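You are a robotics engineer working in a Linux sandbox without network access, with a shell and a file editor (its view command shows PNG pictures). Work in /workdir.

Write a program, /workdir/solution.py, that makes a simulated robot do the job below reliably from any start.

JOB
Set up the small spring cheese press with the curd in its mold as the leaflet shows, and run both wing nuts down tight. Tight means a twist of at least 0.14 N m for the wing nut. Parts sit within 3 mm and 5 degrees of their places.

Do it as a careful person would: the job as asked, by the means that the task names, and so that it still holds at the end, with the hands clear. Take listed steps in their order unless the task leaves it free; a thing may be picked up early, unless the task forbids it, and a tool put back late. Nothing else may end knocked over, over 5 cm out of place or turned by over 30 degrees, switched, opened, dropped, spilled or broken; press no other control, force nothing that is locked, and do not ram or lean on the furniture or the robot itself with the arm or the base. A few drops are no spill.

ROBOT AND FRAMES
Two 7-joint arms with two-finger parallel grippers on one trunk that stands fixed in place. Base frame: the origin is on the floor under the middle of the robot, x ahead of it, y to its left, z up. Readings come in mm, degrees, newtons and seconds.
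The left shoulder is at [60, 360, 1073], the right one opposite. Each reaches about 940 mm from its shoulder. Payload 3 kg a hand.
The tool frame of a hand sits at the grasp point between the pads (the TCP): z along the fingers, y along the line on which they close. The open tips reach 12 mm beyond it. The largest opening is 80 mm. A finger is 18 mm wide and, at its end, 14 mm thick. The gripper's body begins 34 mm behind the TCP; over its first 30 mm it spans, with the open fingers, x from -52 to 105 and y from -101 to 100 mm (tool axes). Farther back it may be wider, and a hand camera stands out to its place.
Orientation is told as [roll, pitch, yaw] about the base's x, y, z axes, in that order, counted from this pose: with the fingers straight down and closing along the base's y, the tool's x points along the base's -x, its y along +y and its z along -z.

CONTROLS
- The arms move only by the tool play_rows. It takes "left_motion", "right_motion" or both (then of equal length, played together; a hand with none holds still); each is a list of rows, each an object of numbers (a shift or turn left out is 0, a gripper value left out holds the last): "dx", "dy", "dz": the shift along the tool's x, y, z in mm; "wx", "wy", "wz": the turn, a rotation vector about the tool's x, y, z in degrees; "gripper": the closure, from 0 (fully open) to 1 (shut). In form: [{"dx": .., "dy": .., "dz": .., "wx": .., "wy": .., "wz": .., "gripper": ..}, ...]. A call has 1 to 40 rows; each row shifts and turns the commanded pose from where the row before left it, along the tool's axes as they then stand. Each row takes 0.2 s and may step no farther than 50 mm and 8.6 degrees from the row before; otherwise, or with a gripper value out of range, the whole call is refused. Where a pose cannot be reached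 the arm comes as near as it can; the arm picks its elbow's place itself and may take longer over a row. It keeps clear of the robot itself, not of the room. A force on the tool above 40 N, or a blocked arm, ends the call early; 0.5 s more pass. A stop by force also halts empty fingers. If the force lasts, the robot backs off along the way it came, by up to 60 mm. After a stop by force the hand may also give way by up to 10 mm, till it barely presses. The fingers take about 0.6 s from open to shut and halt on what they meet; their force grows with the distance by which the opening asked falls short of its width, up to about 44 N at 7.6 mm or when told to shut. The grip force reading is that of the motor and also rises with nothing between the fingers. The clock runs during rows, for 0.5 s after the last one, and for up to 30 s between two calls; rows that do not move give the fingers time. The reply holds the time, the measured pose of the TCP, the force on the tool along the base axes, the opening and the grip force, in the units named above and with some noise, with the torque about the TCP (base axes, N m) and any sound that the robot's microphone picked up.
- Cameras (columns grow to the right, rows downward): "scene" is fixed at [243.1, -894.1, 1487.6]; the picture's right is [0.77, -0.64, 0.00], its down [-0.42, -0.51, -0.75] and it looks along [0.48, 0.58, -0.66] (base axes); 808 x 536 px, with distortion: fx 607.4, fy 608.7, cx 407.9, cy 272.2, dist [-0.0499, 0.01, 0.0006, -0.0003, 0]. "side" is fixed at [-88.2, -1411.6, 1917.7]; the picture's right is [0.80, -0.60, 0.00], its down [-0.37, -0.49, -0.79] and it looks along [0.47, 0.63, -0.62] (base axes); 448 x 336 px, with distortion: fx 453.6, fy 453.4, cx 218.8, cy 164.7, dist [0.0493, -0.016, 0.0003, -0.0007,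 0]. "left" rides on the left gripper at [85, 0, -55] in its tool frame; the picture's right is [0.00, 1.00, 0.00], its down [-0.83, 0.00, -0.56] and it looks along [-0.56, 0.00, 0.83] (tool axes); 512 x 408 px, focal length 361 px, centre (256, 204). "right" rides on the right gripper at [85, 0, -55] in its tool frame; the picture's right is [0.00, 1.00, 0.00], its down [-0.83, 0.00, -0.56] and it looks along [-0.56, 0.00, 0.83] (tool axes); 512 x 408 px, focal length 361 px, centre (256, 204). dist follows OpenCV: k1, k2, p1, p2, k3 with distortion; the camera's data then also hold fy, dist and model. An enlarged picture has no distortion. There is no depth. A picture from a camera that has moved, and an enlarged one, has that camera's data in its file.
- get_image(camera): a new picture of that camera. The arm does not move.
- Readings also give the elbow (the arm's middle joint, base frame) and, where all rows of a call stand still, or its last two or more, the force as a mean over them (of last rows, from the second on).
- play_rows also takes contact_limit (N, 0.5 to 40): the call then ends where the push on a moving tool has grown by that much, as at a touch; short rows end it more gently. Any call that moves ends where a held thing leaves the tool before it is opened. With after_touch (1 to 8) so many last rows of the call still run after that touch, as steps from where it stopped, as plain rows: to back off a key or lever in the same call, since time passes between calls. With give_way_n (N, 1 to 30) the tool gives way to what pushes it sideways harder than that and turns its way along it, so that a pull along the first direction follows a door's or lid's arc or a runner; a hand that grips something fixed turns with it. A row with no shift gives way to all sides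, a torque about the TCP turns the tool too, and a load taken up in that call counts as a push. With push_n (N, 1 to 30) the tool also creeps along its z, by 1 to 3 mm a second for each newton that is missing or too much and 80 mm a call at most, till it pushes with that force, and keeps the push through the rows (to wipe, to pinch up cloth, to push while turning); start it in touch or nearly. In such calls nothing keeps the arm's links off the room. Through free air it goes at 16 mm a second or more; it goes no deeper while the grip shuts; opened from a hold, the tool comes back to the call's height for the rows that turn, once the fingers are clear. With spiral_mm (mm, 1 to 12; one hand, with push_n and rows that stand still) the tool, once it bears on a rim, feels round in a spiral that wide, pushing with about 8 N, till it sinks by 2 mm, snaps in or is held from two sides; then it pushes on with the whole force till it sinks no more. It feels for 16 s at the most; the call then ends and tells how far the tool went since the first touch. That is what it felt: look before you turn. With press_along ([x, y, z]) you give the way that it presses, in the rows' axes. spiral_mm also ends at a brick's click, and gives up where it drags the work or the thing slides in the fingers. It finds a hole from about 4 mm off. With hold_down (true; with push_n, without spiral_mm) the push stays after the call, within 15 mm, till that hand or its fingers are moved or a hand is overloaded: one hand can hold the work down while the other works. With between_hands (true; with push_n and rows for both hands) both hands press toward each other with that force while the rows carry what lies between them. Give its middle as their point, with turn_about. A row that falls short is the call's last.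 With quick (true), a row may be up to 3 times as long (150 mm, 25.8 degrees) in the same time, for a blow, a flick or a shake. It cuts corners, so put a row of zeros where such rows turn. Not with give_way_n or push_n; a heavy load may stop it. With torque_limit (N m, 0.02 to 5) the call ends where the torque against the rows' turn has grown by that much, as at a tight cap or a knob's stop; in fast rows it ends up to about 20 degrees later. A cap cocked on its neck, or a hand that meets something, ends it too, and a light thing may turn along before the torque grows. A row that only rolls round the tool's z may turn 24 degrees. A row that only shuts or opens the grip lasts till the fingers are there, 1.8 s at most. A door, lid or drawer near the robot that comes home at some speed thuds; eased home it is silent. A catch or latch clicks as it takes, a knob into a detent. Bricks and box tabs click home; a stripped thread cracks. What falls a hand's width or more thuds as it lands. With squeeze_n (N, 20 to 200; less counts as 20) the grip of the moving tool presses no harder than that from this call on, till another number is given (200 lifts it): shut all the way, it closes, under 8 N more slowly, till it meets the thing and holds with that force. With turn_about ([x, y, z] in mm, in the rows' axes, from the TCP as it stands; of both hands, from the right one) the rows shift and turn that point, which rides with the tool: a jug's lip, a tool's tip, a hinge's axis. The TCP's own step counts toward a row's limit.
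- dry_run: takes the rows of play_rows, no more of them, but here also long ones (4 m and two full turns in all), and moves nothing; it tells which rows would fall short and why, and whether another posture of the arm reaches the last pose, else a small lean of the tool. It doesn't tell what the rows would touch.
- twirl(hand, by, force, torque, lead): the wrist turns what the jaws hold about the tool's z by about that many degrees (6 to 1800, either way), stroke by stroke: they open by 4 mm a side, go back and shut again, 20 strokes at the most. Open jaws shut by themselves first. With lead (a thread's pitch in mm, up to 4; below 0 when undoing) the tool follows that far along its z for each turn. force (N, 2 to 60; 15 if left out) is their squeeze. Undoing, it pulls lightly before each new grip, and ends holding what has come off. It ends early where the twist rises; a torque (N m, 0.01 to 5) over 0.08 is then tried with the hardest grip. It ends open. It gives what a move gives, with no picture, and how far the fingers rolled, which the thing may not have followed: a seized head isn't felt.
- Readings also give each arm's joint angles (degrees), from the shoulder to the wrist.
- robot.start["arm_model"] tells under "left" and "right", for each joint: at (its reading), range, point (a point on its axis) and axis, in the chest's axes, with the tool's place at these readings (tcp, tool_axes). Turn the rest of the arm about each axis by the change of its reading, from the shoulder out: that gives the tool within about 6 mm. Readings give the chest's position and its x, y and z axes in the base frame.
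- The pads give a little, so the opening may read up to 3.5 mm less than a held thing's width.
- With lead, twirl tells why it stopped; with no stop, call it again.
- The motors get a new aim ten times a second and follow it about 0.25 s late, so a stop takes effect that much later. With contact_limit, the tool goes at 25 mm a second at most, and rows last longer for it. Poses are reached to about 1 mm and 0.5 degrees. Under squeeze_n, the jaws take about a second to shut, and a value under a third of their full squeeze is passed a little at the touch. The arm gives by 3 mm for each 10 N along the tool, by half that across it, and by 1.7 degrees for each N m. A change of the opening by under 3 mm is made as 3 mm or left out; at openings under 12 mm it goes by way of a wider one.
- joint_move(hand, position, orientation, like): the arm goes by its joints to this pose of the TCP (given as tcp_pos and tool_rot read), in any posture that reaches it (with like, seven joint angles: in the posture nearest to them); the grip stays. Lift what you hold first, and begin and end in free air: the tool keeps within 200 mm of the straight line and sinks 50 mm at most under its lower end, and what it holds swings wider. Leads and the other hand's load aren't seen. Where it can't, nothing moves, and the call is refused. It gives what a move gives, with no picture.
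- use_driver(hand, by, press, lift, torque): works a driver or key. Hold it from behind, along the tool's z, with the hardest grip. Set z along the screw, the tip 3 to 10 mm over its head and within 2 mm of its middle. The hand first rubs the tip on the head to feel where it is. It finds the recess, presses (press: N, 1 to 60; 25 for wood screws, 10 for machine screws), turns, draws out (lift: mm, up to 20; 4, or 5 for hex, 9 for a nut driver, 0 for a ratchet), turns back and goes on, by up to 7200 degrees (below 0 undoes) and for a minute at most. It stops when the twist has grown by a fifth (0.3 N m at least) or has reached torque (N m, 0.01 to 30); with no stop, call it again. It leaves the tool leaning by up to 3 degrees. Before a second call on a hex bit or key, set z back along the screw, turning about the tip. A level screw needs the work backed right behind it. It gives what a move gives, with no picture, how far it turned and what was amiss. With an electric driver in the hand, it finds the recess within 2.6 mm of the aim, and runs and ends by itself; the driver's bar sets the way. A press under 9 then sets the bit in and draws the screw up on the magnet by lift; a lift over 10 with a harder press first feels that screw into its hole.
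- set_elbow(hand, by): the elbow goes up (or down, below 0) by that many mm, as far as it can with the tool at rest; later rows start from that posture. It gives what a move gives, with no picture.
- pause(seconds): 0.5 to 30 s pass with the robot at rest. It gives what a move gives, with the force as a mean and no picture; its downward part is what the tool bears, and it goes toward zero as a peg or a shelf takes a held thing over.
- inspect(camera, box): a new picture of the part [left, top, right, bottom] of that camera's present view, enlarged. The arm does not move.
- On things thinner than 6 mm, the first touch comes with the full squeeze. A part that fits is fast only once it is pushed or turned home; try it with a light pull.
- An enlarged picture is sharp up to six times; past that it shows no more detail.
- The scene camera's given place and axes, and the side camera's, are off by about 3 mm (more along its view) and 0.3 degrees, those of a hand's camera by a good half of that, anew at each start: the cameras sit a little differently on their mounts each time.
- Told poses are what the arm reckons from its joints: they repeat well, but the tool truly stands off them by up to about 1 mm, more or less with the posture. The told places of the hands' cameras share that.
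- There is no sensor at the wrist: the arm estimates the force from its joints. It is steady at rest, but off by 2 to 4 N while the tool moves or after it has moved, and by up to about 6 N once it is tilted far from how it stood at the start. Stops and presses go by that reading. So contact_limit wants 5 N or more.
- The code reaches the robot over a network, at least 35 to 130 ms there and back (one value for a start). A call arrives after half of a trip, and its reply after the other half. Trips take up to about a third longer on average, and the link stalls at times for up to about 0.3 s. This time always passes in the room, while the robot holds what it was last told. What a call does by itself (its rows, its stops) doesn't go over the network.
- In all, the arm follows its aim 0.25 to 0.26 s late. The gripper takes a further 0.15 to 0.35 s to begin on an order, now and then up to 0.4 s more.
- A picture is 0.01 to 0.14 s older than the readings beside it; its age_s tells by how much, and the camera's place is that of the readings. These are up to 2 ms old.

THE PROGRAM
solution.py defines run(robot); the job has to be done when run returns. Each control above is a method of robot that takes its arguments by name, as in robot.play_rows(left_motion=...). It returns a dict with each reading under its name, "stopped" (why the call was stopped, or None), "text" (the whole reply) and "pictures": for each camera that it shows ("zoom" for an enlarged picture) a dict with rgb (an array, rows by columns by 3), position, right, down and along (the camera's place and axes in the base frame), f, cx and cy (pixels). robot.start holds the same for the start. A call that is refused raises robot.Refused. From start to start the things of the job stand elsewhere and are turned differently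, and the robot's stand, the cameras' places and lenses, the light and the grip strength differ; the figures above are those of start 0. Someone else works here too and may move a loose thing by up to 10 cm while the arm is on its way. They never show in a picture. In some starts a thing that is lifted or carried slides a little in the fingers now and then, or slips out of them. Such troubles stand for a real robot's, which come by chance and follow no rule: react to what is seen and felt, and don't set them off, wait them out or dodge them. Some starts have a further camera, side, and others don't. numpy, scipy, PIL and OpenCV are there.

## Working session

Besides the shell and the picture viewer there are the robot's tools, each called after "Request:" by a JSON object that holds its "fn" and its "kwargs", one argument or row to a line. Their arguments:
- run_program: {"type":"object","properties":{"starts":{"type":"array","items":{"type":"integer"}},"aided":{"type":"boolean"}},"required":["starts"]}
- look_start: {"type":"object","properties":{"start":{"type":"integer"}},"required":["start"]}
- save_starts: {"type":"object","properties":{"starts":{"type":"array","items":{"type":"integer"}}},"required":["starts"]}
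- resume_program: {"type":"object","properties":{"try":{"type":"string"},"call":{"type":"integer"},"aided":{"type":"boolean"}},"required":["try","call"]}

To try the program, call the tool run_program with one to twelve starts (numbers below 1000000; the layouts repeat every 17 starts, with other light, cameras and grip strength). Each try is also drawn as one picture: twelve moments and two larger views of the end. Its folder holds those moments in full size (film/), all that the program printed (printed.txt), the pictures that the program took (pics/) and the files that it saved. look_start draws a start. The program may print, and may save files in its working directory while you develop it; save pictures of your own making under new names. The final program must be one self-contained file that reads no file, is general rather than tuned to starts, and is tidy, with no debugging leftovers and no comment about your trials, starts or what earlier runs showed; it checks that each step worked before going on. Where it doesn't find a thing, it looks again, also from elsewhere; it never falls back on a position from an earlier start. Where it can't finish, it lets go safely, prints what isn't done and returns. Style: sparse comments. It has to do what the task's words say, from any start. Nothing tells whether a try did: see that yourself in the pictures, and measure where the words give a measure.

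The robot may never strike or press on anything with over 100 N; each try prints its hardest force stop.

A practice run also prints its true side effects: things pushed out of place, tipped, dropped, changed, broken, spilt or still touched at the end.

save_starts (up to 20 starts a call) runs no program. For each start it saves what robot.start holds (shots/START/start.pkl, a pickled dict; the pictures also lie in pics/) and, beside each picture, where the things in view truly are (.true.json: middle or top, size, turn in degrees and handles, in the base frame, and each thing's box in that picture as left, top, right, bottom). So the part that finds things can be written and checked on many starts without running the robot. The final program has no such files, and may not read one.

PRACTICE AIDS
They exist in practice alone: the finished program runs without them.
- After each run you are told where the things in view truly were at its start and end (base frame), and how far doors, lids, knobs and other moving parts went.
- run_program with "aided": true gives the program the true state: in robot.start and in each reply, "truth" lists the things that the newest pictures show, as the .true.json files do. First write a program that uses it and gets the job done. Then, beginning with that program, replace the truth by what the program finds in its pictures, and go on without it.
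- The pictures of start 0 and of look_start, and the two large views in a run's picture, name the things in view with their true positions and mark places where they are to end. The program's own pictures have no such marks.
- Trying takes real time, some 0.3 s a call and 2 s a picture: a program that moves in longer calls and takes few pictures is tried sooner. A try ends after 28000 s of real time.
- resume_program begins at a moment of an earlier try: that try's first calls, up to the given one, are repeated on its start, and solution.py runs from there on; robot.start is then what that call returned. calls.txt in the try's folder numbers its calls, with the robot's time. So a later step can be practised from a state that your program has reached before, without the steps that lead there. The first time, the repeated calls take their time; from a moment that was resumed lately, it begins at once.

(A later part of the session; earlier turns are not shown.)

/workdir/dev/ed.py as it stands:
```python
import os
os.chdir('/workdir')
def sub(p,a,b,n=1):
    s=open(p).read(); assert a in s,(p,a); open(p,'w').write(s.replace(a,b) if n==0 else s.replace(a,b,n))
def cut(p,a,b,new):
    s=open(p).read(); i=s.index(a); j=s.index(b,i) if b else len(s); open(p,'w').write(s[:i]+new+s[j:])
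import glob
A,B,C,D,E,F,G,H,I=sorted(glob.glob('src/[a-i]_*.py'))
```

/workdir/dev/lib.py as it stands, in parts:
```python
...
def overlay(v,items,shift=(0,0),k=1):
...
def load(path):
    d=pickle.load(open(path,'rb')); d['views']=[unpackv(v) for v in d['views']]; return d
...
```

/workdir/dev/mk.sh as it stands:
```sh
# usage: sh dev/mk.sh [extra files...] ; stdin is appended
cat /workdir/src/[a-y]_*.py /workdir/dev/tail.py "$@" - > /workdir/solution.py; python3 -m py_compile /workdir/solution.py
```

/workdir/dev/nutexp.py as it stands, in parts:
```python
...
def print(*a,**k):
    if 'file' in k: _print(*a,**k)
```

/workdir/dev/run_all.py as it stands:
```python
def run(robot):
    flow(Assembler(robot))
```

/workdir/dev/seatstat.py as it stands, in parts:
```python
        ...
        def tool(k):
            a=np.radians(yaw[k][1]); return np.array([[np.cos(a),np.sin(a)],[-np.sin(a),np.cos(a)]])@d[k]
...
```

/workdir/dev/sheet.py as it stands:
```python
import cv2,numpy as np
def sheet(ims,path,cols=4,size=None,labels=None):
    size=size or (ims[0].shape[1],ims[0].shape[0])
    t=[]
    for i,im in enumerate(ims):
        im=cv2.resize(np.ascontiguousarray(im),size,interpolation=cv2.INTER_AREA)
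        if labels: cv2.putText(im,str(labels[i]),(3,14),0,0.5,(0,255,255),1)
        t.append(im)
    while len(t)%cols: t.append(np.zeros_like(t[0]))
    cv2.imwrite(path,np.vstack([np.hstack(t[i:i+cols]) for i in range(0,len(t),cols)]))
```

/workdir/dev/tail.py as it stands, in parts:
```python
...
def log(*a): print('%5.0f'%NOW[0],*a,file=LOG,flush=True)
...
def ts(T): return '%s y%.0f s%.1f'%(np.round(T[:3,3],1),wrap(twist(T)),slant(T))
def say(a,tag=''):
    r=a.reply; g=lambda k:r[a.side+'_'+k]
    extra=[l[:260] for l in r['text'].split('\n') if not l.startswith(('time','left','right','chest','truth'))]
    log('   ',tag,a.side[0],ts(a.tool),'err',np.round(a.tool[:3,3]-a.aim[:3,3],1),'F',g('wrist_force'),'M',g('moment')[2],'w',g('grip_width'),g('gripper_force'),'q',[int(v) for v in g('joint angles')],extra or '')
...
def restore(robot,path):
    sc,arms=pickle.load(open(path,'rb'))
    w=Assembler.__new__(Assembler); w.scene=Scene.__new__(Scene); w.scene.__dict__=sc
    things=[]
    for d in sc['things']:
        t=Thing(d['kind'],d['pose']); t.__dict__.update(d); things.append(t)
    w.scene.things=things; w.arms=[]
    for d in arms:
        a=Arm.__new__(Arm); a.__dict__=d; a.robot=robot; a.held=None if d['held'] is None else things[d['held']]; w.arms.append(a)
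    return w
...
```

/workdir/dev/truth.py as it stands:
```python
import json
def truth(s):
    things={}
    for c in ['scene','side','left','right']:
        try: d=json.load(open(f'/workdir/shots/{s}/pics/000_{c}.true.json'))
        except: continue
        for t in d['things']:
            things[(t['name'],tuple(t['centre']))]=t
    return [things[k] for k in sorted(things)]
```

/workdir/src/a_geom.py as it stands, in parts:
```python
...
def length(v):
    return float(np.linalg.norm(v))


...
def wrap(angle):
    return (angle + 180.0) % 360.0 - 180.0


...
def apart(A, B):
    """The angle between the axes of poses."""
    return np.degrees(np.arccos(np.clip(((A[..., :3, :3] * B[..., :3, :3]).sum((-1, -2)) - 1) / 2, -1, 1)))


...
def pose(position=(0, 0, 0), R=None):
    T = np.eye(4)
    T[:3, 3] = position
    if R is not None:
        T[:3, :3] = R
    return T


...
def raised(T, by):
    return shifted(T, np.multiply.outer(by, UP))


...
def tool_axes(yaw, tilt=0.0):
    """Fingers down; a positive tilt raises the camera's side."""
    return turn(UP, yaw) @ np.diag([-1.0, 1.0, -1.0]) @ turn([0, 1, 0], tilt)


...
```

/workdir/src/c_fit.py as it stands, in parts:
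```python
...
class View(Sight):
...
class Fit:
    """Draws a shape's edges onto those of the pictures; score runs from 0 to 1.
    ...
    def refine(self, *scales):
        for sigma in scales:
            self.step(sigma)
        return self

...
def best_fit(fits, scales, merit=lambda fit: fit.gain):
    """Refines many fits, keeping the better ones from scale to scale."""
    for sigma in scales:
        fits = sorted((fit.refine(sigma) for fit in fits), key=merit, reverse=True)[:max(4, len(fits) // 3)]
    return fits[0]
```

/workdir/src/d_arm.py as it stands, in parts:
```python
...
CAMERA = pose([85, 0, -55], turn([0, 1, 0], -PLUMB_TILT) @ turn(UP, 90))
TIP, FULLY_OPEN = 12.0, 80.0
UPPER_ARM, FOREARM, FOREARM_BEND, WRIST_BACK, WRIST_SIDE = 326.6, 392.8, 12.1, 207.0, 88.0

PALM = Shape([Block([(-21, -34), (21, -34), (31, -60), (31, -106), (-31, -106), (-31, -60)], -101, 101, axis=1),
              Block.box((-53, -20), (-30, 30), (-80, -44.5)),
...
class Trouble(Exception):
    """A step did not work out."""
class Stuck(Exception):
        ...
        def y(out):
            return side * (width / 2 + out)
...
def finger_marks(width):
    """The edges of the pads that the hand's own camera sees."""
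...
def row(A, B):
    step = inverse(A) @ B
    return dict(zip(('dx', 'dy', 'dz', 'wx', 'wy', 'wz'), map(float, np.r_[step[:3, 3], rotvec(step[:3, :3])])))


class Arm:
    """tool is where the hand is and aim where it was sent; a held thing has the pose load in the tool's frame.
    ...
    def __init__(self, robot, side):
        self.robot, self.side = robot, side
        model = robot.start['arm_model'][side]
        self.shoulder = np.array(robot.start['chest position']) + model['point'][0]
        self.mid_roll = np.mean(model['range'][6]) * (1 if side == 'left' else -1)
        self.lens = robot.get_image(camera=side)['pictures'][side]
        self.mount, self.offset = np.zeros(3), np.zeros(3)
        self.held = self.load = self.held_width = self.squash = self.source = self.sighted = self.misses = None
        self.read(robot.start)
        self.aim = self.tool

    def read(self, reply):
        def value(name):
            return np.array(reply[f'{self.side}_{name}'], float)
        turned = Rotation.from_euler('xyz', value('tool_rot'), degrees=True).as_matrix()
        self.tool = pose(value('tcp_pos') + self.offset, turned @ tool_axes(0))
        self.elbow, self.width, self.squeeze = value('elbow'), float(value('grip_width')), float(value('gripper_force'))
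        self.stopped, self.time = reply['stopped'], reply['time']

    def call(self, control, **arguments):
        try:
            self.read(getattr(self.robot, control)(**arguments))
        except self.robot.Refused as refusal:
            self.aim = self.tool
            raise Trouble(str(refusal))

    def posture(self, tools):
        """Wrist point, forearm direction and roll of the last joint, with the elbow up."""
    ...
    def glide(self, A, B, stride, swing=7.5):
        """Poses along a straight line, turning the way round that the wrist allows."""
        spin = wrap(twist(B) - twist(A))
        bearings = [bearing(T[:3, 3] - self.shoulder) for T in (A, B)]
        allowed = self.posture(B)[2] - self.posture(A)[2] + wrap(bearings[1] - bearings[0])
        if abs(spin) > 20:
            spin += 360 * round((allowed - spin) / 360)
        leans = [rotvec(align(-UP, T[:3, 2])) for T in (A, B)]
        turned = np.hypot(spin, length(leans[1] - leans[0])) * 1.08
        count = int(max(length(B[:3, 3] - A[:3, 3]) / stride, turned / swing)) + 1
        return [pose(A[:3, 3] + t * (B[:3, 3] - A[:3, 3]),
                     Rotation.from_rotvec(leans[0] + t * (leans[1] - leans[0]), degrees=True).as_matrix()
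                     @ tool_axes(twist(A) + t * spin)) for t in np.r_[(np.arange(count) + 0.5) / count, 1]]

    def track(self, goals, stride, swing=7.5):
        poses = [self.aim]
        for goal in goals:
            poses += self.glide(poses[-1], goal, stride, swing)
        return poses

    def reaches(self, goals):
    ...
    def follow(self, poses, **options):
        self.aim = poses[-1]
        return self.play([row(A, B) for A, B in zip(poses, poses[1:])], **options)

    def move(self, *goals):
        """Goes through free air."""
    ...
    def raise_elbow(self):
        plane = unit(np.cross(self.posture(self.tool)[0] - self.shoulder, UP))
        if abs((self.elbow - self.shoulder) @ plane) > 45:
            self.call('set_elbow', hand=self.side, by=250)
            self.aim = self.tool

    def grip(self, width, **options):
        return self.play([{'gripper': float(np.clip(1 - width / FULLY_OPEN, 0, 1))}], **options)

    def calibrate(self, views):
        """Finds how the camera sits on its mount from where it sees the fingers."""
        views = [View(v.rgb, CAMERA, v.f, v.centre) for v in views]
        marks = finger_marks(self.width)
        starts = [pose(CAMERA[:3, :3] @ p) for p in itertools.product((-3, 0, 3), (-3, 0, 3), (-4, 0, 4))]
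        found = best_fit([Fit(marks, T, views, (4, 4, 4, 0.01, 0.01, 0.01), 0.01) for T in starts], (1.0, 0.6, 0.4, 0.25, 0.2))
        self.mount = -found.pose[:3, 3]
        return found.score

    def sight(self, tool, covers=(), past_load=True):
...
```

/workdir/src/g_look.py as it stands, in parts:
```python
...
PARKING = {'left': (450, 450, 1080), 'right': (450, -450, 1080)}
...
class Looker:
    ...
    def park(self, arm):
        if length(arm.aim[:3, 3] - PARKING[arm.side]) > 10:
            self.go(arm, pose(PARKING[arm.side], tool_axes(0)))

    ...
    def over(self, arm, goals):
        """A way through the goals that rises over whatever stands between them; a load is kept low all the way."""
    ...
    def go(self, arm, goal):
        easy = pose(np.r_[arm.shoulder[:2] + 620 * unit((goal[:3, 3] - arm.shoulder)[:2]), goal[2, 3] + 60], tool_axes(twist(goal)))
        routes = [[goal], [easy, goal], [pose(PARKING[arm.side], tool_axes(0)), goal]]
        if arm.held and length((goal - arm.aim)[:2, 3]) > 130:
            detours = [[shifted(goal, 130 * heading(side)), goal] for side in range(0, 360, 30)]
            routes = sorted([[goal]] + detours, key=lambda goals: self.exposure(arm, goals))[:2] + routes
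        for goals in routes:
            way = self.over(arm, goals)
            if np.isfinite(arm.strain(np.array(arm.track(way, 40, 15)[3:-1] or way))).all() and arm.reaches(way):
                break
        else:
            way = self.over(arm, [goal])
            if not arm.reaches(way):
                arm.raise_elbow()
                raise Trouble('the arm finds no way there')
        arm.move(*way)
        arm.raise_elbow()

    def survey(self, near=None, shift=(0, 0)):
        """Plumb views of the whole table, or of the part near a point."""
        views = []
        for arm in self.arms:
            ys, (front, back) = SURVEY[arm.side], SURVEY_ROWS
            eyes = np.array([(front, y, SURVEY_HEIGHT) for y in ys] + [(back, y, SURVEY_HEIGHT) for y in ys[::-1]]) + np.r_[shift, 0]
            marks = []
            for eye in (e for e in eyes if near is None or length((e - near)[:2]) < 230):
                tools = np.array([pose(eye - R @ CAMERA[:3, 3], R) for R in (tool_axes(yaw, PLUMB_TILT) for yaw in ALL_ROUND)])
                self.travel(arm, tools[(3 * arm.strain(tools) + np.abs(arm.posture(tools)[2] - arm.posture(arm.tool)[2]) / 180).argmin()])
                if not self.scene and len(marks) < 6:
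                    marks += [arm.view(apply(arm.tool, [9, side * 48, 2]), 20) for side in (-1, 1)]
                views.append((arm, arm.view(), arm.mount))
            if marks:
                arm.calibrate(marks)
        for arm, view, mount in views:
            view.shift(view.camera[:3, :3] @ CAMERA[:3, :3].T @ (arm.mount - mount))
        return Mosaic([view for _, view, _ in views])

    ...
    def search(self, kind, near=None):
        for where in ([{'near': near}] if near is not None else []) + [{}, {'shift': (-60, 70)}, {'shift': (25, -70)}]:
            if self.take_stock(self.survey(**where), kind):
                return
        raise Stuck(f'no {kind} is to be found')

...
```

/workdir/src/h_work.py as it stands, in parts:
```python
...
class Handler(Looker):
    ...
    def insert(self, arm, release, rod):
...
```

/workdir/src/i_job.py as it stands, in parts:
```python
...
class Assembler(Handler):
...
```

```bash
cd /workdir; awk '$2>1255 && $2<1335' runs/041_start72/calls.txt; grep -n "STOP.*strokes" runs/041_start7[013]/log.txt runs/041_start68/log.txt | sed 's/err.* q / q /' | cut -c1-200
```

```text
920 1255.9 s play_rows
921 1325.5 s twirl
922 1326.7 s play_rows
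923 1327.9 s play_rows
924 1328.4 s dry_run
925 1328.6 s dry_run
926 1328.7 s dry_run
927 1329.6 s set_elbow
928 1331.1 s pause
929 1332.7 s pause
930 1333.2 s dry_run
931 1333.4 s dry_run
932 1333.5 s dry_run
933 1334.4 s set_elbow
runs/041_start70/log.txt:441: 1364     STOP r [ 610.3 -199.5  916.8] y-114 s0.8  q [49, 19, -33, 121, 16, 43, 118] ['fingers rolled: 1150.0', 'strokes: 7']
runs/041_start70/log.txt:446: 1438     STOP r [ 609.5 -200.5  911.5] y94 s0.6  q [16, 16, 0, 122, 0, 41, -76] ['fingers rolled: 568.0', 'strokes: 5', 'stopped: the grip shut on nothing']
runs/041_start70/log.txt:466: 1557     STOP r [ 759.5 -188.1  916.3] y-106 s0.4  q [28, 41, -18, 83, 14, 57, 112] ['fingers rolled: 1140.0', 'strokes: 7']
runs/041_start70/log.txt:471: 1636     STOP r [ 760.  -189.   912.7] y90 s0.3  q [2, 41, 15, 82, -11, 57, -70] ['fingers rolled: 559.0', 'strokes: 5', 'stopped: the grip shut on nothing']
runs/041_start71/log.txt:482: 1471     STOP r [ 648.6 -130.3  915.6] y-113 s0.9  q [54, 30, -36, 107, 24, 50, 118] ['fingers rolled: 1180.0', 'strokes: 7']
runs/041_start71/log.txt:488: 1541     STOP r [ 648.8 -129.9  913.4] y61 s0.1  q [24, 25, -3, 108, 2, 46, -40] ['fingers rolled: 544.0', 'strokes: 6', 'stopped: the twist at the wrist rose to the torq
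runs/041_start71/log.txt:506: 1659     STOP r [ 733.9 -254.2  915.3] y-110 s0.3  q [26, 34, -20, 94, 14, 53, 110] ['fingers rolled: 1130.0', 'strokes: 7']
runs/041_start71/log.txt:511: 1737     STOP r [ 734.5 -254.6  911.4] y76 s0.8  q [0, 33, 11, 95, -8, 50, -61] ['fingers rolled: 579.0', 'strokes: 5', 'stopped: the grip shut on nothing']
runs/041_start73/log.txt:430: 1312     STOP r [ 629.4 -158.   917.6] y-114 s0.4  q [56, 25, -39, 114, 22, 46, 118] ['fingers rolled: 1150.0', 'strokes: 7']
runs/041_start73/log.txt:436: 1388     STOP r [ 627.6 -158.6  911.8] y93 s0.6  q [18, 21, 1, 115, -1, 44, -72] ['fingers rolled: 568.0', 'strokes: 5', 'stopped: the grip shut on nothing']
runs/041_start73/log.txt:456: 1506     STOP r [ 769.3 -206.2  917.5] y-105 s0.7  q [26, 42, -19, 80, 14, 60, 109] ['fingers rolled: 1130.0', 'strokes: 7']
runs/041_start73/log.txt:461: 1583     STOP r [ 768.8 -207.5  911.4] y82 s0.2  q [1, 41, 13, 81, -10, 57, -64] ['fingers rolled: 568.0', 'strokes: 5', 'stopped: the grip shut on nothing']
runs/041_start68/log.txt:515: 1660     STOP r [ 650.6 -130.4  917.9] y-107 s0.4  q [43, 27, -23, 107, 14, 48, 118] ['fingers rolled: 1080.0', 'strokes: 7']
runs/041_start68/log.txt:521: 1745     STOP r [ 651.1 -130.5  910.7] y18 s0.8  q [25, 25, -4, 107, 3, 47, 0] ['fingers rolled: 646.0', 'strokes: 5', 'stopped: the grip shut on nothing']
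runs/041_start68/log.txt:541: 1866     STOP r [ 758.5 -238.4  917.6] y-111 s0.6  q [25, 39, -19, 87, 14, 55, 112] ['fingers rolled: 1140.0', 'strokes: 7']
runs/041_start68/log.txt:546: 1947     STOP r [ 758.  -238.9  912.9] y85 s0.5  q [-1, 39, 13, 86, -10, 56, -69] ['fingers rolled: 558.0', 'strokes: 5', 'stopped: the grip shut on nothing']
```

```bash
cd /workdir; ls runs/041_start69/pics | head -24 | tr '\n' ' '; cat runs/041_start69/pics/$(ls runs/041_start69/pics | grep zoom.json | head -1); cat > /tmp/s.py <<'X'
import sys,json; sys.path.insert(0,'/workdir/dev')
from lib import *
def calviews(run,side):
    fs=sorted(glob.glob(run+'/pics/*_zoom.json'),key=lambda f:int(f.split('/')[-1].split('_')[0]))[:12]
    fs=fs[:6] if side=='left' else fs[6:]
    vs=[]
    for f in fs:
        c=json.load(open(f)); rgb=cv2.imread(f[:-4]+'png')[...,::-1].copy()
        vs.append(View(rgb,CAMERA,c['f'],(c['cx']-0.5,c['cy']-0.5)))
    return vs
if __name__=='__main__':
  vs=calviews('runs/041_start69','left'); marks=finger_marks(80.1)
  res=[]
  for p in itertools.product((-6,-3,0,3,6),(-3,0,3),(-8,-4,0,4,8)):
    f=Fit(marks,pose(CAMERA[:3,:3]@p),vs,(4,4,4,.01,.01,.01),.01).refine(1,.6,.4,.25,.2); res.append((f.score,f.gain,p,-f.pose[:3,3]))
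  res.sort(key=lambda r:-r[0])
  for r in res[:40:3]: print('%.2f %.1f'%r[:2],r[2],r[3])
  ims=[overlay(v,[(marks,pose([-0.37,-1.34,3.93]))]) for v in vs[:4]]+[overlay(v,[(marks,pose(-res[0][3]))]) for v in vs[:4]]
  ims=[cv2.resize(i,(448,357)) for i in ims]
  cv2.imwrite('/tmp/show.png',np.vstack([np.hstack(ims[i:i+4]) for i in (0,4)]))
X
cp /tmp/s.py dev/calv.py; python3 /tmp/s.py
```

```text
000_left.json 000_left.png 000_right.json 000_right.png 000_scene.json 000_scene.png 000_side.json 000_side.png 001_left.json 001_left.png 002_right.json 002_right.png 007_zoom.json 007_zoom.png 008_zoom.json 008_zoom.png 009_left.json 009_left.png 013_zoom.json 013_zoom.png 014_zoom.json 014_zoom.png 015_left.json 015_left.png {"position": [669.7, -30.4, 1098.9], "right": [-0.8654, 0.5011, 0.0017], "down": [0.5011, 0.8654, 0.0057], "along": [0.0013, 0.0058, -1.0], "f": 914.8, "cx": 648.7, "cy": -109.0, "age_s": 0.026}0.81 10.6 (0, 3, 8) [ 4.25 -1.   -6.63]
0.61 7.0 (3, -3, 8) [ 0.62 -3.37 -3.37]
0.56 6.2 (0, 0, 4) [ 0.59  1.35 -4.09]
0.56 6.0 (3, -3, 4) [ 0.07 -3.35 -3.83]
0.55 5.9 (-3, -3, 0) [ 0.06  1.34 -3.74]
0.53 5.5 (0, 0, 0) [ 0.19  1.34 -3.82]
0.53 5.6 (6, -3, 8) [ 3.88 -5.84 -6.38]
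0.49 5.1 (-6, 0, 8) [ 4.17  3.79 -6.51]
0.49 4.9 (6, -3, 0) [-1.5  -4.68 -1.53]
0.48 4.7 (3, 3, 8) [ 7.85 -3.68 -9.45]
0.42 3.8 (0, -3, 0) [-3.07 -0.99 -0.22]
0.41 3.6 (0, -3, -4) [-3.4  -0.98  0.01]
0.38 3.0 (0, 3, 4) [ 3.94 -1.03 -3.47]
0.35 2.6 (3, 3, 0) [ 0.51 -3.36  0.24]
```

View /tmp/show.png

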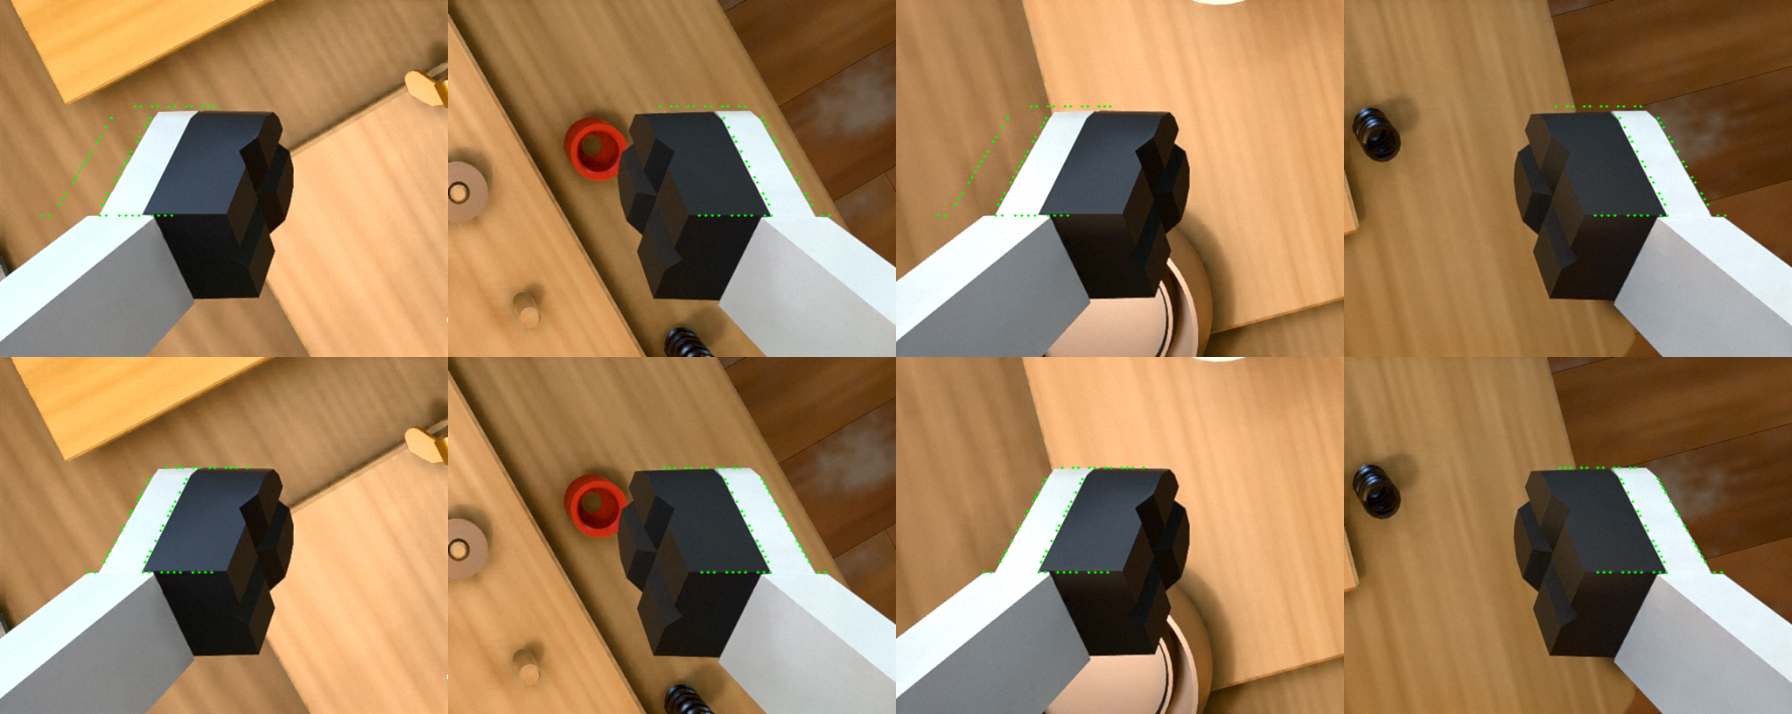

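```bash
cd /workdir; cat > /tmp/e.py <<'X'
exec(open('/workdir/dev/ed.py').read())
sub(D,"itertools.product((-3, 0, 3), (-3, 0, 3), (-4, 0, 4))]","itertools.product((-3, 0, 3), (-3, 0, 3), range(-12, 13, 3))]")
sub(D,'''        self.mount = -found.pose[:3, 3]
        return found.score
''','''        self.mount = -found.pose[:3, 3]
        return found.score
''')
X
python3 /tmp/e.py; cat > /tmp/s.py <<'X'
import sys,time,re; sys.path.insert(0,'/workdir/dev')
from calv import *
class A: width=80.1
for run in sorted(glob.glob('runs/041_*')+glob.glob('runs/038_*')+glob.glob('runs/036_*')):
  L=re.findall(r'calibrated \w+ \[(.*?)\] (\S+)',open(run+'/log.txt').read())
  out=[]
  for side,l in zip(('left','right'),L):
    a=A(); t=time.time(); s=Arm.calibrate(a,calviews(run,side)); out.append('%.2f (was %s) d %.1f cam %s %.1fs'%(s,l[1],length(a.mount-np.array(l[0].split(),float)),(CAMERA[:3,:3].T@a.mount).round(1),time.time()-t))
  print(run[5:],*out)
X
python3 /tmp/s.py
sh dev/mk.sh <<'X'
def run(robot):
    w=Assembler(robot); L,R=w.arms
    w.park(L)
    R.call('joint_move',hand='right',position=[628.1,-151.2,946.4],orientation=[0,0,-118],like=[68,28,-52,112,29,53,118]); R.aim=R.tool
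    say(R)
    def dry(goals,stride=250,swing=45):
        poses=R.track(goals,stride,swing); poses=[poses[i] for i in np.unique(np.linspace(0,len(poses)-1,41).round().astype(int))]
        print([ts(p) for p in poses][:6])
        try: print('  ',robot.dry_run(right_motion=[row(A,B) for A,B in zip(poses,poses[1:])])['text'][:600])
        except robot.Refused as e: print('refused',e)
    g=pose([585.6,-202.9,945.1],tool_axes(-90,34.2))
    dry([g]); dry([raised(R.aim,30)]); dry([pose(PARKING['right'],tool_axes(0))])
    print(R.posture(R.tool),R.elbow)
    print(robot.start['arm_model']['right']['range'])
X
```

```text
036_start51 0.84 (was 0.84) d 0.3 cam [ 0.9 -0.2 -3.6] 0.7s 0.78 (was 0.78) d 0.2 cam [-2.  -0.   1.7] 0.7s
036_start57 0.79 (was 0.79) d 0.2 cam [1.8 0.7 3.1] 0.7s 0.81 (was 0.82) d 0.3 cam [1.3 1.2 1.2] 0.7s
036_start58 0.77 (was 0.78) d 0.6 cam [0.7 1.  1.6] 0.7s 0.75 (was 0.75) d 0.0 cam [ 0.5 -0.2 -2.8] 0.7s
036_start59 0.76 (was 0.76) d 0.4 cam [ 1.1 -0.8 -1. ] 0.7s 0.79 (was 0.79) d 0.0 cam [-1.1  1.8 -3.4] 0.7s
036_start60 0.87 (was 0.87) d 0.1 cam [-1.1  0.6 -0.1] 0.7s 0.78 (was 0.77) d 0.1 cam [-0.9  1.3  0.4] 0.7s
036_start61 0.84 (was 0.84) d 0.0 cam [ 0.3 -0.3 -0.5] 0.7s 0.81 (was 0.81) d 0.1 cam [ 1.5 -0.3 -0.9] 0.7s
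038_start61 0.84 (was 0.85) d 0.1 cam [ 0.3 -0.4 -0.6] 0.7s 0.81 (was 0.81) d 0.2 cam [ 1.5 -0.3 -0.9] 0.7s
038_start63 0.86 (was 0.86) d 0.0 cam [-0.2  0.8  0.9] 0.7s 0.84 (was 0.84) d 0.0 cam [0.4 0.8 1.6] 0.7s
038_start64 0.82 (was 0.81) d 0.3 cam [ 0.1 -0.6 -1.6] 0.7s 0.88 (was 0.88) d 0.2 cam [-0.4 -0.2  2.7] 0.7s
038_start65 0.76 (was 0.76) d 0.4 cam [-0.9  0.4  2.5] 0.7s 0.82 (was 0.82) d 0.2 cam [-0.8  0.7  0.9] 0.7s
038_start66 0.78 (was 0.78) d 0.3 cam [ 1.2  0.3 -0.3] 0.7s 0.80 (was 0.80) d 0.2 cam [ 0.7  2.1 -3.7] 0.7s
038_start67 0.73 (was 0.73) d 0.4 cam [-0.8  0.2 -1.3] 0.7s 0.77 (was 0.77) d 0.2 cam [-0.1  1.6 -2.8] 0.7s
041_start68 0.80 (was 0.79) d 0.1 cam [-0.6 -1.3 -2.9] 0.8s 0.75 (was 0.75) d 0.5 cam [-0.2 -0.2  0.9] 0.7s
041_start69 0.81 (was 0.56) d 4.7 cam [-1.   0.4 -7.3] 0.7s 0.82 (was 0.82) d 0.1 cam [-1.1  2.   4. ] 0.7s
041_start70 0.85 (was 0.85) d 0.2 cam [-0.5  1.8  2.3] 0.7s 0.79 (was 0.79) d 0.4 cam [1.2 1.8 0.6] 0.7s
041_start71 0.75 (was 0.76) d 0.5 cam [ 1.5 -1.7 -1.7] 0.7s 0.82 (was 0.81) d 0.1 cam [ 1.1 -0.6  4.2] 0.8s
041_start72 0.80 (was 0.79) d 0.0 cam [-1.4 -0.2  2. ] 0.7s 0.71 (was 0.71) d 0.0 cam [-0.3  0.9  2.7] 0.7s
041_start73 0.82 (was 0.83) d 0.6 cam [-2.2 -1.6 -3.3] 0.8s 0.80 (was 0.80) d 0.3 cam [0.1 2.  2.3] 0.7s
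```

Request:
{"fn": "run_program", "kwargs": {
  "starts": [72]
}}

```text
start 72: the program ran to its end; ended at 9 s after 9 calls; force stops 0; side effects: none; picture: runs/042_start72/film.png
truly, at the start (base frame, mm): spring press base middle [779.0, -197.0, 825.0], turned -165.0 degrees; whey dish middle [806.0, 185.0, 768.0], turned 77.0 degrees; cheese mold middle [755.0, 43.0, 787.0], turned 47.0 degrees; drained curd middle [843.0, -393.0, 778.0], turned -89.0 degrees; maple follower middle [845.0, -528.0, 773.0], turned 59.0 degrees; walnut pusher middle [934.0, -460.0, 760.0], turned 67.0 degrees; oak crossbar middle [760.0, -474.0, 774.0], turned -89.0 degrees; spring cup middle [686.0, 194.0, 762.0], turned 159.0 degrees; press spring middle [634.0, 62.0, 753.0], turned -87.0 degrees; wide washer middle [687.0, 55.0, 766.0], turned -90.0 degrees; spring cup middle [793.0, -616.0, 757.0], turned -5.0 degrees; press spring middle [691.0, -414.0, 771.0], turned -89.0 degrees; wide washer middle [690.0, -505.0, 766.0], turned -89.0 degrees; wing nut middle [640.0, -17.0, 754.0], turned -150.0 degrees; wing nut middle [646.0, -546.0, 765.0], turned -61.0 degrees; cheese mold board middle [762.0, 86.0, 758.0], turned -90.0 degrees
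truly, at the end (base frame, mm): spring press base middle [779.0, -197.0, 825.0], turned -165.0 degrees; whey dish middle [806.0, 185.0, 768.0], turned 77.0 degrees; cheese mold middle [755.0, 43.0, 787.0], turned 47.0 degrees; drained curd middle [843.0, -393.0, 778.0], turned -89.0 degrees; maple follower middle [845.0, -528.0, 773.0], turned 59.0 degrees; walnut pusher middle [934.0, -460.0, 760.0], turned 67.0 degrees; oak crossbar middle [760.0, -474.0, 774.0], turned -89.0 degrees; spring cup middle [686.0, 194.0, 762.0], turned 159.0 degrees; press spring middle [634.0, 62.0, 753.0], turned -87.0 degrees; wide washer middle [687.0, 55.0, 766.0], turned -90.0 degrees; spring cup middle [793.0, -616.0, 757.0], turned -5.0 degrees; press spring middle [691.0, -414.0, 771.0], turned -89.0 degrees; wide washer middle [690.0, -505.0, 766.0], turned -89.0 degrees; wing nut middle [640.0, -17.0, 754.0], turned -150.0 degrees; wing nut middle [646.0, -546.0, 765.0], turned -61.0 degrees; cheese mold board middle [762.0, 86.0, 758.0], turned -90.0 degrees
['[ 627.8 -150.9  946.4] y-118 s0.2', '[ 625.5 -153.8  946.3] y-137 s1.8', '[ 620.8 -159.6  946.2] y-173 s5.6', '[ 616.1 -165.3  946. ] y150 s9.4', '[ 611.4 -171.1  945.9] y113 s13.2', '[ 606.7 -176.9  945.8] y76 s17.1']
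   right hand would fall short: row 2, 3, 4, 5, 6 (row 2: joint 7 at its end (1 is at the shoulder); short by 6.0 mm and 31.0 degrees; another posture of the arm reaches the last pose)
['[ 627.8 -150.9  946.4] y-118 s0.2', '[ 627.8 -150.9  961.4] y-118 s0.2', '[ 627.8 -150.9  976.4] y-118 s0.2']
   every row is in reach
['[ 627.8 -150.9  946.4] y-118 s0.2', '[ 613.  -175.8  957.5] y-138 s0.2', '[ 583.3 -225.7  979.8] y-179 s0.1', '[ 553.7 -275.5 1002.1] y141 s0.1', '[ 524.1 -325.4 1024.3] y101 s0.1', '[ 494.4 -375.2 1046.6] y60 s0.1']
   right hand would fall short: row 2, 3, 4, 5, 6 (row 2: joint 2, 7 at its end (1 is at the shoulder); short by 48.0 mm and 32.0 degrees; another posture of the arm reaches the last pose)
(array([ 544.68, -181.23, 1153.2 ]), array([ 0.7 ,  0.26, -0.67]), np.float64(176.50490358020147)) [ 189.  -198.  1325.9]
[[-164.0, 164.0], [-99.0, 99.0], [-164.0, 164.0], [6.0, 174.0], [-164.0, 164.0], [-33.0, 179.0], [-209.0, 119.0]]
```

```bash
cd /workdir; cat > /tmp/s.py <<'X'
import sys,re; sys.path.insert(0,'/workdir/dev')
from lib import *
st=pickle.load(open('shots/0/start.pkl','rb'))
class Rb:
    start=st
    def get_image(s,camera): return st
arms={s[0]:Arm(Rb(),s) for s in('left','right')}
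print([st['arm_model'][s]['range'][6] for s in('left','right')])
D={'l':[],'r':[]}
for f in glob.glob('runs/041_*/log.txt'):
  for l in open(f):
    m=re.search(r' ([lr]) \[(.*?)\] y(-?\d+) s([\d.]+) err.* q \[(.*?)\]',l)
    if m and float(m[4])<6:
        a=arms[m[1]]; T=pose(np.array(m[2].split(),float),tool_axes(int(m[3]))); D[m[1]].append((a.posture(T)[2],int(m[5].split(',')[-1])))
for s in D:
    d=np.array(D[s]); mid=np.mean(st['arm_model']['left' if s=='l' else 'right']['range'][6])
    for sg in(1,-1): print(s,sg,np.percentile(wrap(d[:,0]-sg*(d[:,1]-mid)),[0,10,50,90,100]))
X
python3 /tmp/s.py
```

```text
[[-209.0, 119.0], [-209.0, 119.0]]
l 1 [-10.23  -8.94  -4.02   4.49  10.74]
l -1 [-178.99 -174.51  -35.19  144.32  177.79]
r 1 [-179.23 -146.14   22.79  154.69  179.7 ]
r -1 [-20.17  -7.82   0.35   7.39  15.97]
```

```bash
cd /workdir; cat > /tmp/e.py <<'X'
exec(open('/workdir/dev/ed.py').read())
sub(D,"""        self.mid_roll = np.mean(model['range'][6]) * (1 if side == 'left' else -1)
""","""        self.mirror = 1 if side == 'left' else -1
        self.mid_roll = self.mirror * np.mean(model['range'][6])
""")
sub(D,"""        self.stopped, self.time = reply['stopped'], reply['time']
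""","""        self.roll = self.mirror * value('joint angles')[6] - self.mid_roll
        self.stopped, self.time = reply['stopped'], reply['time']
""")
sub(D,"""        allowed = self.posture(B)[2] - self.posture(A)[2] + wrap(bearings[1] - bearings[0])
""","""        first, last = self.posture(np.array([A, B]))[2]
        if apart(A, self.tool) < 30:
            first = self.roll + wrap(first - self.roll)
        allowed = last - first + wrap(bearings[1] - bearings[0])
""")
sub(D,"""        found = best_fit([Fit(marks, T, views, (4, 4, 4, 0.01, 0.01, 0.01), 0.01) for T in starts], (1.0, 0.6, 0.4, 0.25, 0.2))
        self.mount = -found.pose[:3, 3]
        return found.score
""","""        for scales in ((1.0, 0.6, 0.4, 0.25), (0.25, 0.2, 0.2)):
            found = best_fit([Fit(marks, T, views, (4, 4, 4, 0.01, 0.01, 0.01), 0.01) for T in starts], scales)
            starts = [found.pose]
        self.mount = -found.pose[:3, 3]
        return found.score
""")
sub(D,"""    def grip(self""","""    def untangle(self, position):
        \"\"\"Rises as far as it can and goes by the joints to an easy posture, when rows lead nowhere.\"\"\"
        self.follow(self.track([raised(self.aim, max(position[2] - self.aim[2, 3], 0))], 25))
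        if self.tool[2, 3] > position[2] - 70:
            self.call('joint_move', hand=self.side, position=list(position), orientation=[0, 0, 0], like=EASY_JOINTS)
        self.aim = self.tool

    def grip(self""")
sub(D,"""326.6, 392.8, 12.1, 207.0, 88.0
""","""326.6, 392.8, 12.1, 207.0, 88.0
EASY_JOINTS = [0, 0, 0, 120, 0, 60, 0]
""")
sub(G,"""                arm.raise_elbow()
                raise Trouble('the arm finds no way there')
""","""                arm.raise_elbow()
                if not arm.reaches(self.over(arm, routes[-1][:1])):
                    arm.untangle(PARKING[arm.side])
                raise Trouble('the arm finds no way there')
""")
sub(G,"""            if marks:
                arm.calibrate(marks)
""","""            if marks and arm.calibrate(marks) < CALIBRATED:
                raise Trouble(f'the {arm.side} camera does not show the fingers clearly')
""")
sub('dev/tail.py',"a.robot=robot;","a.robot=robot; a.mirror=1 if a.side=='left' else -1; a.roll=a.posture(a.tool)[2];")
X
python3 /tmp/e.py; grep -n "def survey" -A22 src/g_look.py
```

```text
87:    def survey(self, near=None, shift=(0, 0)):
88-        """Plumb views of the whole table, or of the part near a point."""
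89-        views = []
90-        for arm in self.arms:
91-            ys, (front, back) = SURVEY[arm.side], SURVEY_ROWS
92-            eyes = np.array([(front, y, SURVEY_HEIGHT) for y in ys] + [(back, y, SURVEY_HEIGHT) for y in ys[::-1]]) + np.r_[shift, 0]
93-            marks = []
94-            for eye in (e for e in eyes if near is None or length((e - near)[:2]) < 230):
95-                tools = np.array([pose(eye - R @ CAMERA[:3, 3], R) for R in (tool_axes(yaw, PLUMB_TILT) for yaw in ALL_ROUND)])
96-                self.travel(arm, tools[(3 * arm.strain(tools) + np.abs(arm.posture(tools)[2] - arm.posture(arm.tool)[2]) / 180).argmin()])
97-                if not self.scene and len(marks) < 6:
98-                    marks += [arm.view(apply(arm.tool, [9, side * 48, 2]), 20) for side in (-1, 1)]
99-                views.append((arm, arm.view(), arm.mount))
100-            if marks and arm.calibrate(marks) < CALIBRATED:
101-                raise Trouble(f'the {arm.side} camera does not show the fingers clearly')
102-        for arm, view, mount in views:
103-            view.shift(view.camera[:3, :3] @ CAMERA[:3, :3].T @ (arm.mount - mount))
104-        return Mosaic([view for _, view, _ in views])
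105-
106-    def vantages(self, arm, thing, turns, covers):
107-        """The cost and the two tool poses, alike in their turn, that show a thing best from either side."""
108-        spots = np.array([(u * d, v * d, d) for d in np.add((100, 135, 185, 255), 1.2 * thing.shape.radius)
109-                          for u in (-0.36, -0.2, 0, 0.2, 0.36) for v in (-0.3, -0.1, 0.1)])
```

```bash
cd /workdir; sed -i 's/< CALIBRATED/< PLAIN/' src/g_look.py; sh dev/mk.sh <<'X'
def run(robot):
    w=Assembler(robot); L,R=w.arms
    w.park(L)
    for test in (0,1):
        R.call('joint_move',hand='right',position=[628.1,-151.2,1000.4],orientation=[0,0,-118],like=[68,28,-52,112,29,53,118]); R.aim=R.tool
        print(R.roll,R.posture(R.tool)[2])
        if test: R.untangle(PARKING['right'])
        else: w.go(R,pose([585.6,-202.9,1000.1],tool_axes(-90,34.2)))
        print(ts(R.tool),R.reply['right_joint angles'],R.time,R.stopped)
    L.move(pose([650,100,1000],tool_axes(100,20))); L.untangle(PARKING['left']); print(ts(L.tool),L.reply['left_joint angles'],L.roll,L.posture(L.tool)[2])
X
```

```text
(no output)
```

Request:
{"fn": "run_program", "kwargs": {
  "starts": [72]
}}

```text
start 72: the program ran to its end; ended at 28 s after 14 calls; force stops 0; side effects: none; picture: runs/043_start72/film.png
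truly, at the start (base frame, mm): spring press base middle [779.0, -197.0, 825.0], turned -165.0 degrees; whey dish middle [806.0, 185.0, 768.0], turned 77.0 degrees; cheese mold middle [755.0, 43.0, 787.0], turned 47.0 degrees; drained curd middle [843.0, -393.0, 778.0], turned -89.0 degrees; maple follower middle [845.0, -528.0, 773.0], turned 59.0 degrees; walnut pusher middle [934.0, -460.0, 760.0], turned 67.0 degrees; oak crossbar middle [760.0, -474.0, 774.0], turned -89.0 degrees; spring cup middle [686.0, 194.0, 762.0], turned 159.0 degrees; press spring middle [634.0, 62.0, 753.0], turned -87.0 degrees; wide washer middle [687.0, 55.0, 766.0], turned -90.0 degrees; spring cup middle [793.0, -616.0, 757.0], turned -5.0 degrees; press spring middle [691.0, -414.0, 771.0], turned -89.0 degrees; wide washer middle [690.0, -505.0, 766.0], turned -89.0 degrees; wing nut middle [640.0, -17.0, 754.0], turned -150.0 degrees; wing nut middle [646.0, -546.0, 765.0], turned -61.0 degrees; cheese mold board middle [762.0, 86.0, 758.0], turned -90.0 degrees
truly, at the end (base frame, mm): spring press base middle [779.0, -197.0, 825.0], turned -165.0 degrees; whey dish middle [806.0, 185.0, 768.0], turned 77.0 degrees; cheese mold middle [755.0, 43.0, 787.0], turned 47.0 degrees; drained curd middle [843.0, -393.0, 778.0], turned -89.0 degrees; maple follower middle [845.0, -528.0, 773.0], turned 59.0 degrees; walnut pusher middle [934.0, -460.0, 760.0], turned 67.0 degrees; oak crossbar middle [760.0, -474.0, 774.0], turned -89.0 degrees; spring cup middle [686.0, 194.0, 762.0], turned 159.0 degrees; press spring middle [634.0, 62.0, 753.0], turned -87.0 degrees; wide washer middle [687.0, 55.0, 766.0], turned -90.0 degrees; spring cup middle [793.0, -616.0, 757.0],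 turned -5.0 degrees; press spring middle [691.0, -414.0, 771.0], turned -89.0 degrees; wide washer middle [690.0, -505.0, 766.0], turned -89.0 degrees; wing nut middle [640.0, -17.0, 754.0], turned -150.0 degrees; wing nut middle [646.0, -546.0, 765.0], turned -61.0 degrees
-163.7 176.7826857973405
[ 585.2 -203.5  999.8] y-90 s34.2 [64.2, 7.9, -57.1, 126.7, 51.2, 56.4, 65.1] 10.8 None
-163.7 176.52216501015323
[ 449.4 -450.  1080.6] y0 s0.3 [-15.7, -26.5, 2.6, 144.2, 1.1, 62.1, -14.1] 18.3 None
[ 450.1  450.1 1079.9] y0 s0.1 [-15.5, -26.4, 2.3, 144.1, 1.1, 62.1, -14.0] 31.0 32.04704203837116
```

```bash
cd /workdir; for s in 68 71; do echo "--- $s"; grep -v "elbow raised" runs/041_start$s/log.txt | sed "s/ q \[.*//" | grep -B7 -A5 "TROUBLE no hand\|TROUBLE the fingers" | cut -c1-165; done; for s in 68 70 71 73; do echo "--- $s"; grep "OFF #" runs/041_start$s/log.txt | tr '\n' ' '; echo; sed -n '/== tight0/,$p' runs/041_start$s/log.txt | grep "TURN\|PRESS" | grep -v "TURN -" | cut -c1-120; done
```

```text
--- 68
  746 CHECKPOINT curd time 746.4 real 964
  746 == follower
  746   plan follower n0 none 0.0s
  746   plan follower n0 none 0.0s
  757   recognise #53 follower 0.55 [ 926.1 -537.1  746.9] y-0 l0.3 mid [ 926.1 -537.2  762.4] moved [-1.1 -0.9 -0.2]
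  757   plan follower n0 none 0.0s
  757   SHOVE follower None 2.0s
  757 TROUBLE no hand can take the follower where it lies
  763   plan follower n0 none 0.0s
  763   plan pusher n47 right grasp 0.6 [ 839.3 -548.9  781.6] y150 s11.9 open 61 -> stage 1.6 [ 727.7 -647.2  772.7] y120 s4.0 fall 0.0 lean 8 6.0s
  774   recognise #54 pusher 0.75 [ 839.2 -550.   758.6] y-0 l0.3 mid [ 839.1 -550.   773.6] moved [-0.7 -0.8 -0. ]
  774   plan pusher n46 right grasp 0.6 [ 838.7 -549.6  781.5] y135 s11.9 open 61 -> stage 1.6 [ 727.5 -646.8  771.2] y-45 s8.0 fall 0.0 lean 4 3.8s
  781   confirm moved [ 0.08  0.1  -0.24]
--- 71
  677   plan bar n11 right grasp 4.5 [ 716.3 -410.6  779.5] y94 s14.3 open 46 -> final 0.2 [ 695.9 -167.3  866.7] y142 s4.0 fall 0.0 lean 0 0.0s
  683   recognise #64 bar 0.63 [ 721.4 -424.2  763.8] y-87 l17.0 mid [ 719.5 -424.3  770. ] moved [0.9 0.9 0.7]
  683   plan bar n2 right grasp 6.1 [ 716.9 -409.7  780.2] y94 s17.3 open 39 -> final 0.1 [ 696.1 -167.1  866.6] y142 s4.0 fall 0.0 lean 0 0.0s
  686   confirm moved [ 0.2   0.11 -0.43]
  687     grip 39.0 r [ 716.8 -410.1  827.7] y94 s17.2 err [-0.  -0.3  0.6] F [-1.2, -1.1, -0.7] M 0.01 w 38.9 0.1
  692     STOP r [ 716.7 -409.8  787.4] y94 s17.2 err [-0.  -0.3  8.4] F [-0.7, -0.5, 0.0] M 0.13 w 38.9 0.3
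  692     lowered False 7.6 over the level F [-0.7 -0.5  0. ]
  692 TROUBLE the fingers met something on the way to the bar
  700   plan bar n0 none 0.0s
  700   plan bar n0 none 0.0s
  706   recognise #66 bar 0.65 [ 720.9 -424.8  762.4] y-88 l17.5 mid [ 718.9 -424.8  768.6] moved [-0.8 -0.7 -0.9]
  706   plan bar n0 none 0.0s
  706   SHOVE bar ('right', '[ 718.9 -310.3  771.9] y90 s0.0', '[ 718.9 -357.3  771.9] y90 s0.0') 1.3s
--- 68
  927   OFF #70 [-1.32 -1.57  0.  ] 0.48   958   OFF #72 [0.26 0.2  0.  ] 0.46 
 1753   PRESS turned -0.0
 1770     TURN 31 sank -0.3 M 0.02 F [0.2 0.7 1.3] w 21.4 6.9 stopped in row 17 (right hand): the torque grew by the amo
 1771     TURN 4 sank -0.2 M 0.16 F [ 3.4  1.9 -0.4] w 21.8 8.0 None
 1780   PRESS turned -4.9
 1955   PRESS turned -0.6
 1971     TURN 26 sank 0.8 M 0.37 F [-3.2  1.4  0.2] w 17.3 17.6 stopped in row 15 (right hand): the torque grew by the 
 1972     TURN 4 sank -0.3 M -0.05 F [ 0.9  1.4 -0.3] w 22.9 0.1 None
 1980   PRESS turned -3.8
--- 70
  524   OFF #43 [-1.49  2.48  0.  ] 0.51   550   OFF #45 [ 0.97 -0.56  0.  ] 0.55 
 1447   PRESS turned -0.5
 1465     TURN 30 sank -0.1 M 0.23 F [ 0.6  1.1 -0.3] w 22.0 8.7 stopped in row 17 (right hand): the torque grew by the 
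 1466     TURN 4 sank -0.3 M 0.3 F [ 1.1  2.1 -0.3] w 22.4 9.0 None
 1475   PRESS turned -3.6
 1644   PRESS turned -0.4
 1660     TURN 26 sank 0.0 M 0.23 F [ 0.5  1.6 -0.9] w 20.5 8.4 stopped in row 15 (right hand): the torque grew by the a
 1662     TURN 4 sank 0.1 M 0.33 F [-0.7  1.1 -1.1] w 21.3 13.3 None
 1671   PRESS turned -0.2
--- 71
  473   OFF #43 [-0.66  0.39  0.  ] 0.64 
 1549   PRESS turned -0.4
 1568     TURN 36 sank -0.1 M -0.05 F [-0.3 -0.6 -1.1] w 22.7 0.0 None
 1577   PRESS turned -16.5
 1745   PRESS turned -0.6
 1765     TURN 29 sank -0.6 M 0.11 F [-4.7  0.4  1.2] w 20.6 8.5 stopped in row 17 (right hand): the torque grew by the 
 1766     TURN 4 sank -0.3 M -0.02 F [-1.8  0.3 -0.6] w 19.7 1.1 None
 1775   PRESS turned -9.6
--- 73
  432   OFF #38 [-0.74  1.19  0.  ] 0.52   458   OFF #40 [-0.18  0.32  0.  ] 0.52 
 1396   PRESS turned -0.6
 1415     TURN 29 sank 0.5 M -0.07 F [ 1.9 -0.3 -0.8] w 26.9 0.1 stopped in row 16 (right hand): the torque grew by the 
 1416     TURN 4 sank -0.1 M 0.46 F [ 3.8 -0.1 -1.7] w 21.8 18.3 None
 1424   PRESS turned -10.4
 1591   PRESS turned -1.1
 1608     TURN 29 sank -0.3 M 0.03 F [-0.9  0.2 -1.9] w 20.3 8.3 stopped in row 17 (right hand): the torque grew by the 
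 1609     TURN 4 sank -0.1 M 0.05 F [-3.3 -1.1  1.1] w 20.7 8.8 None
 1618   PRESS turned -5.5
```

```bash
cd /workdir; sh dev/mk.sh < dev/run_all.py; df -h /workdir | tail -1
```

```text
/dev/vda        252G   15G   67G  18% /
```

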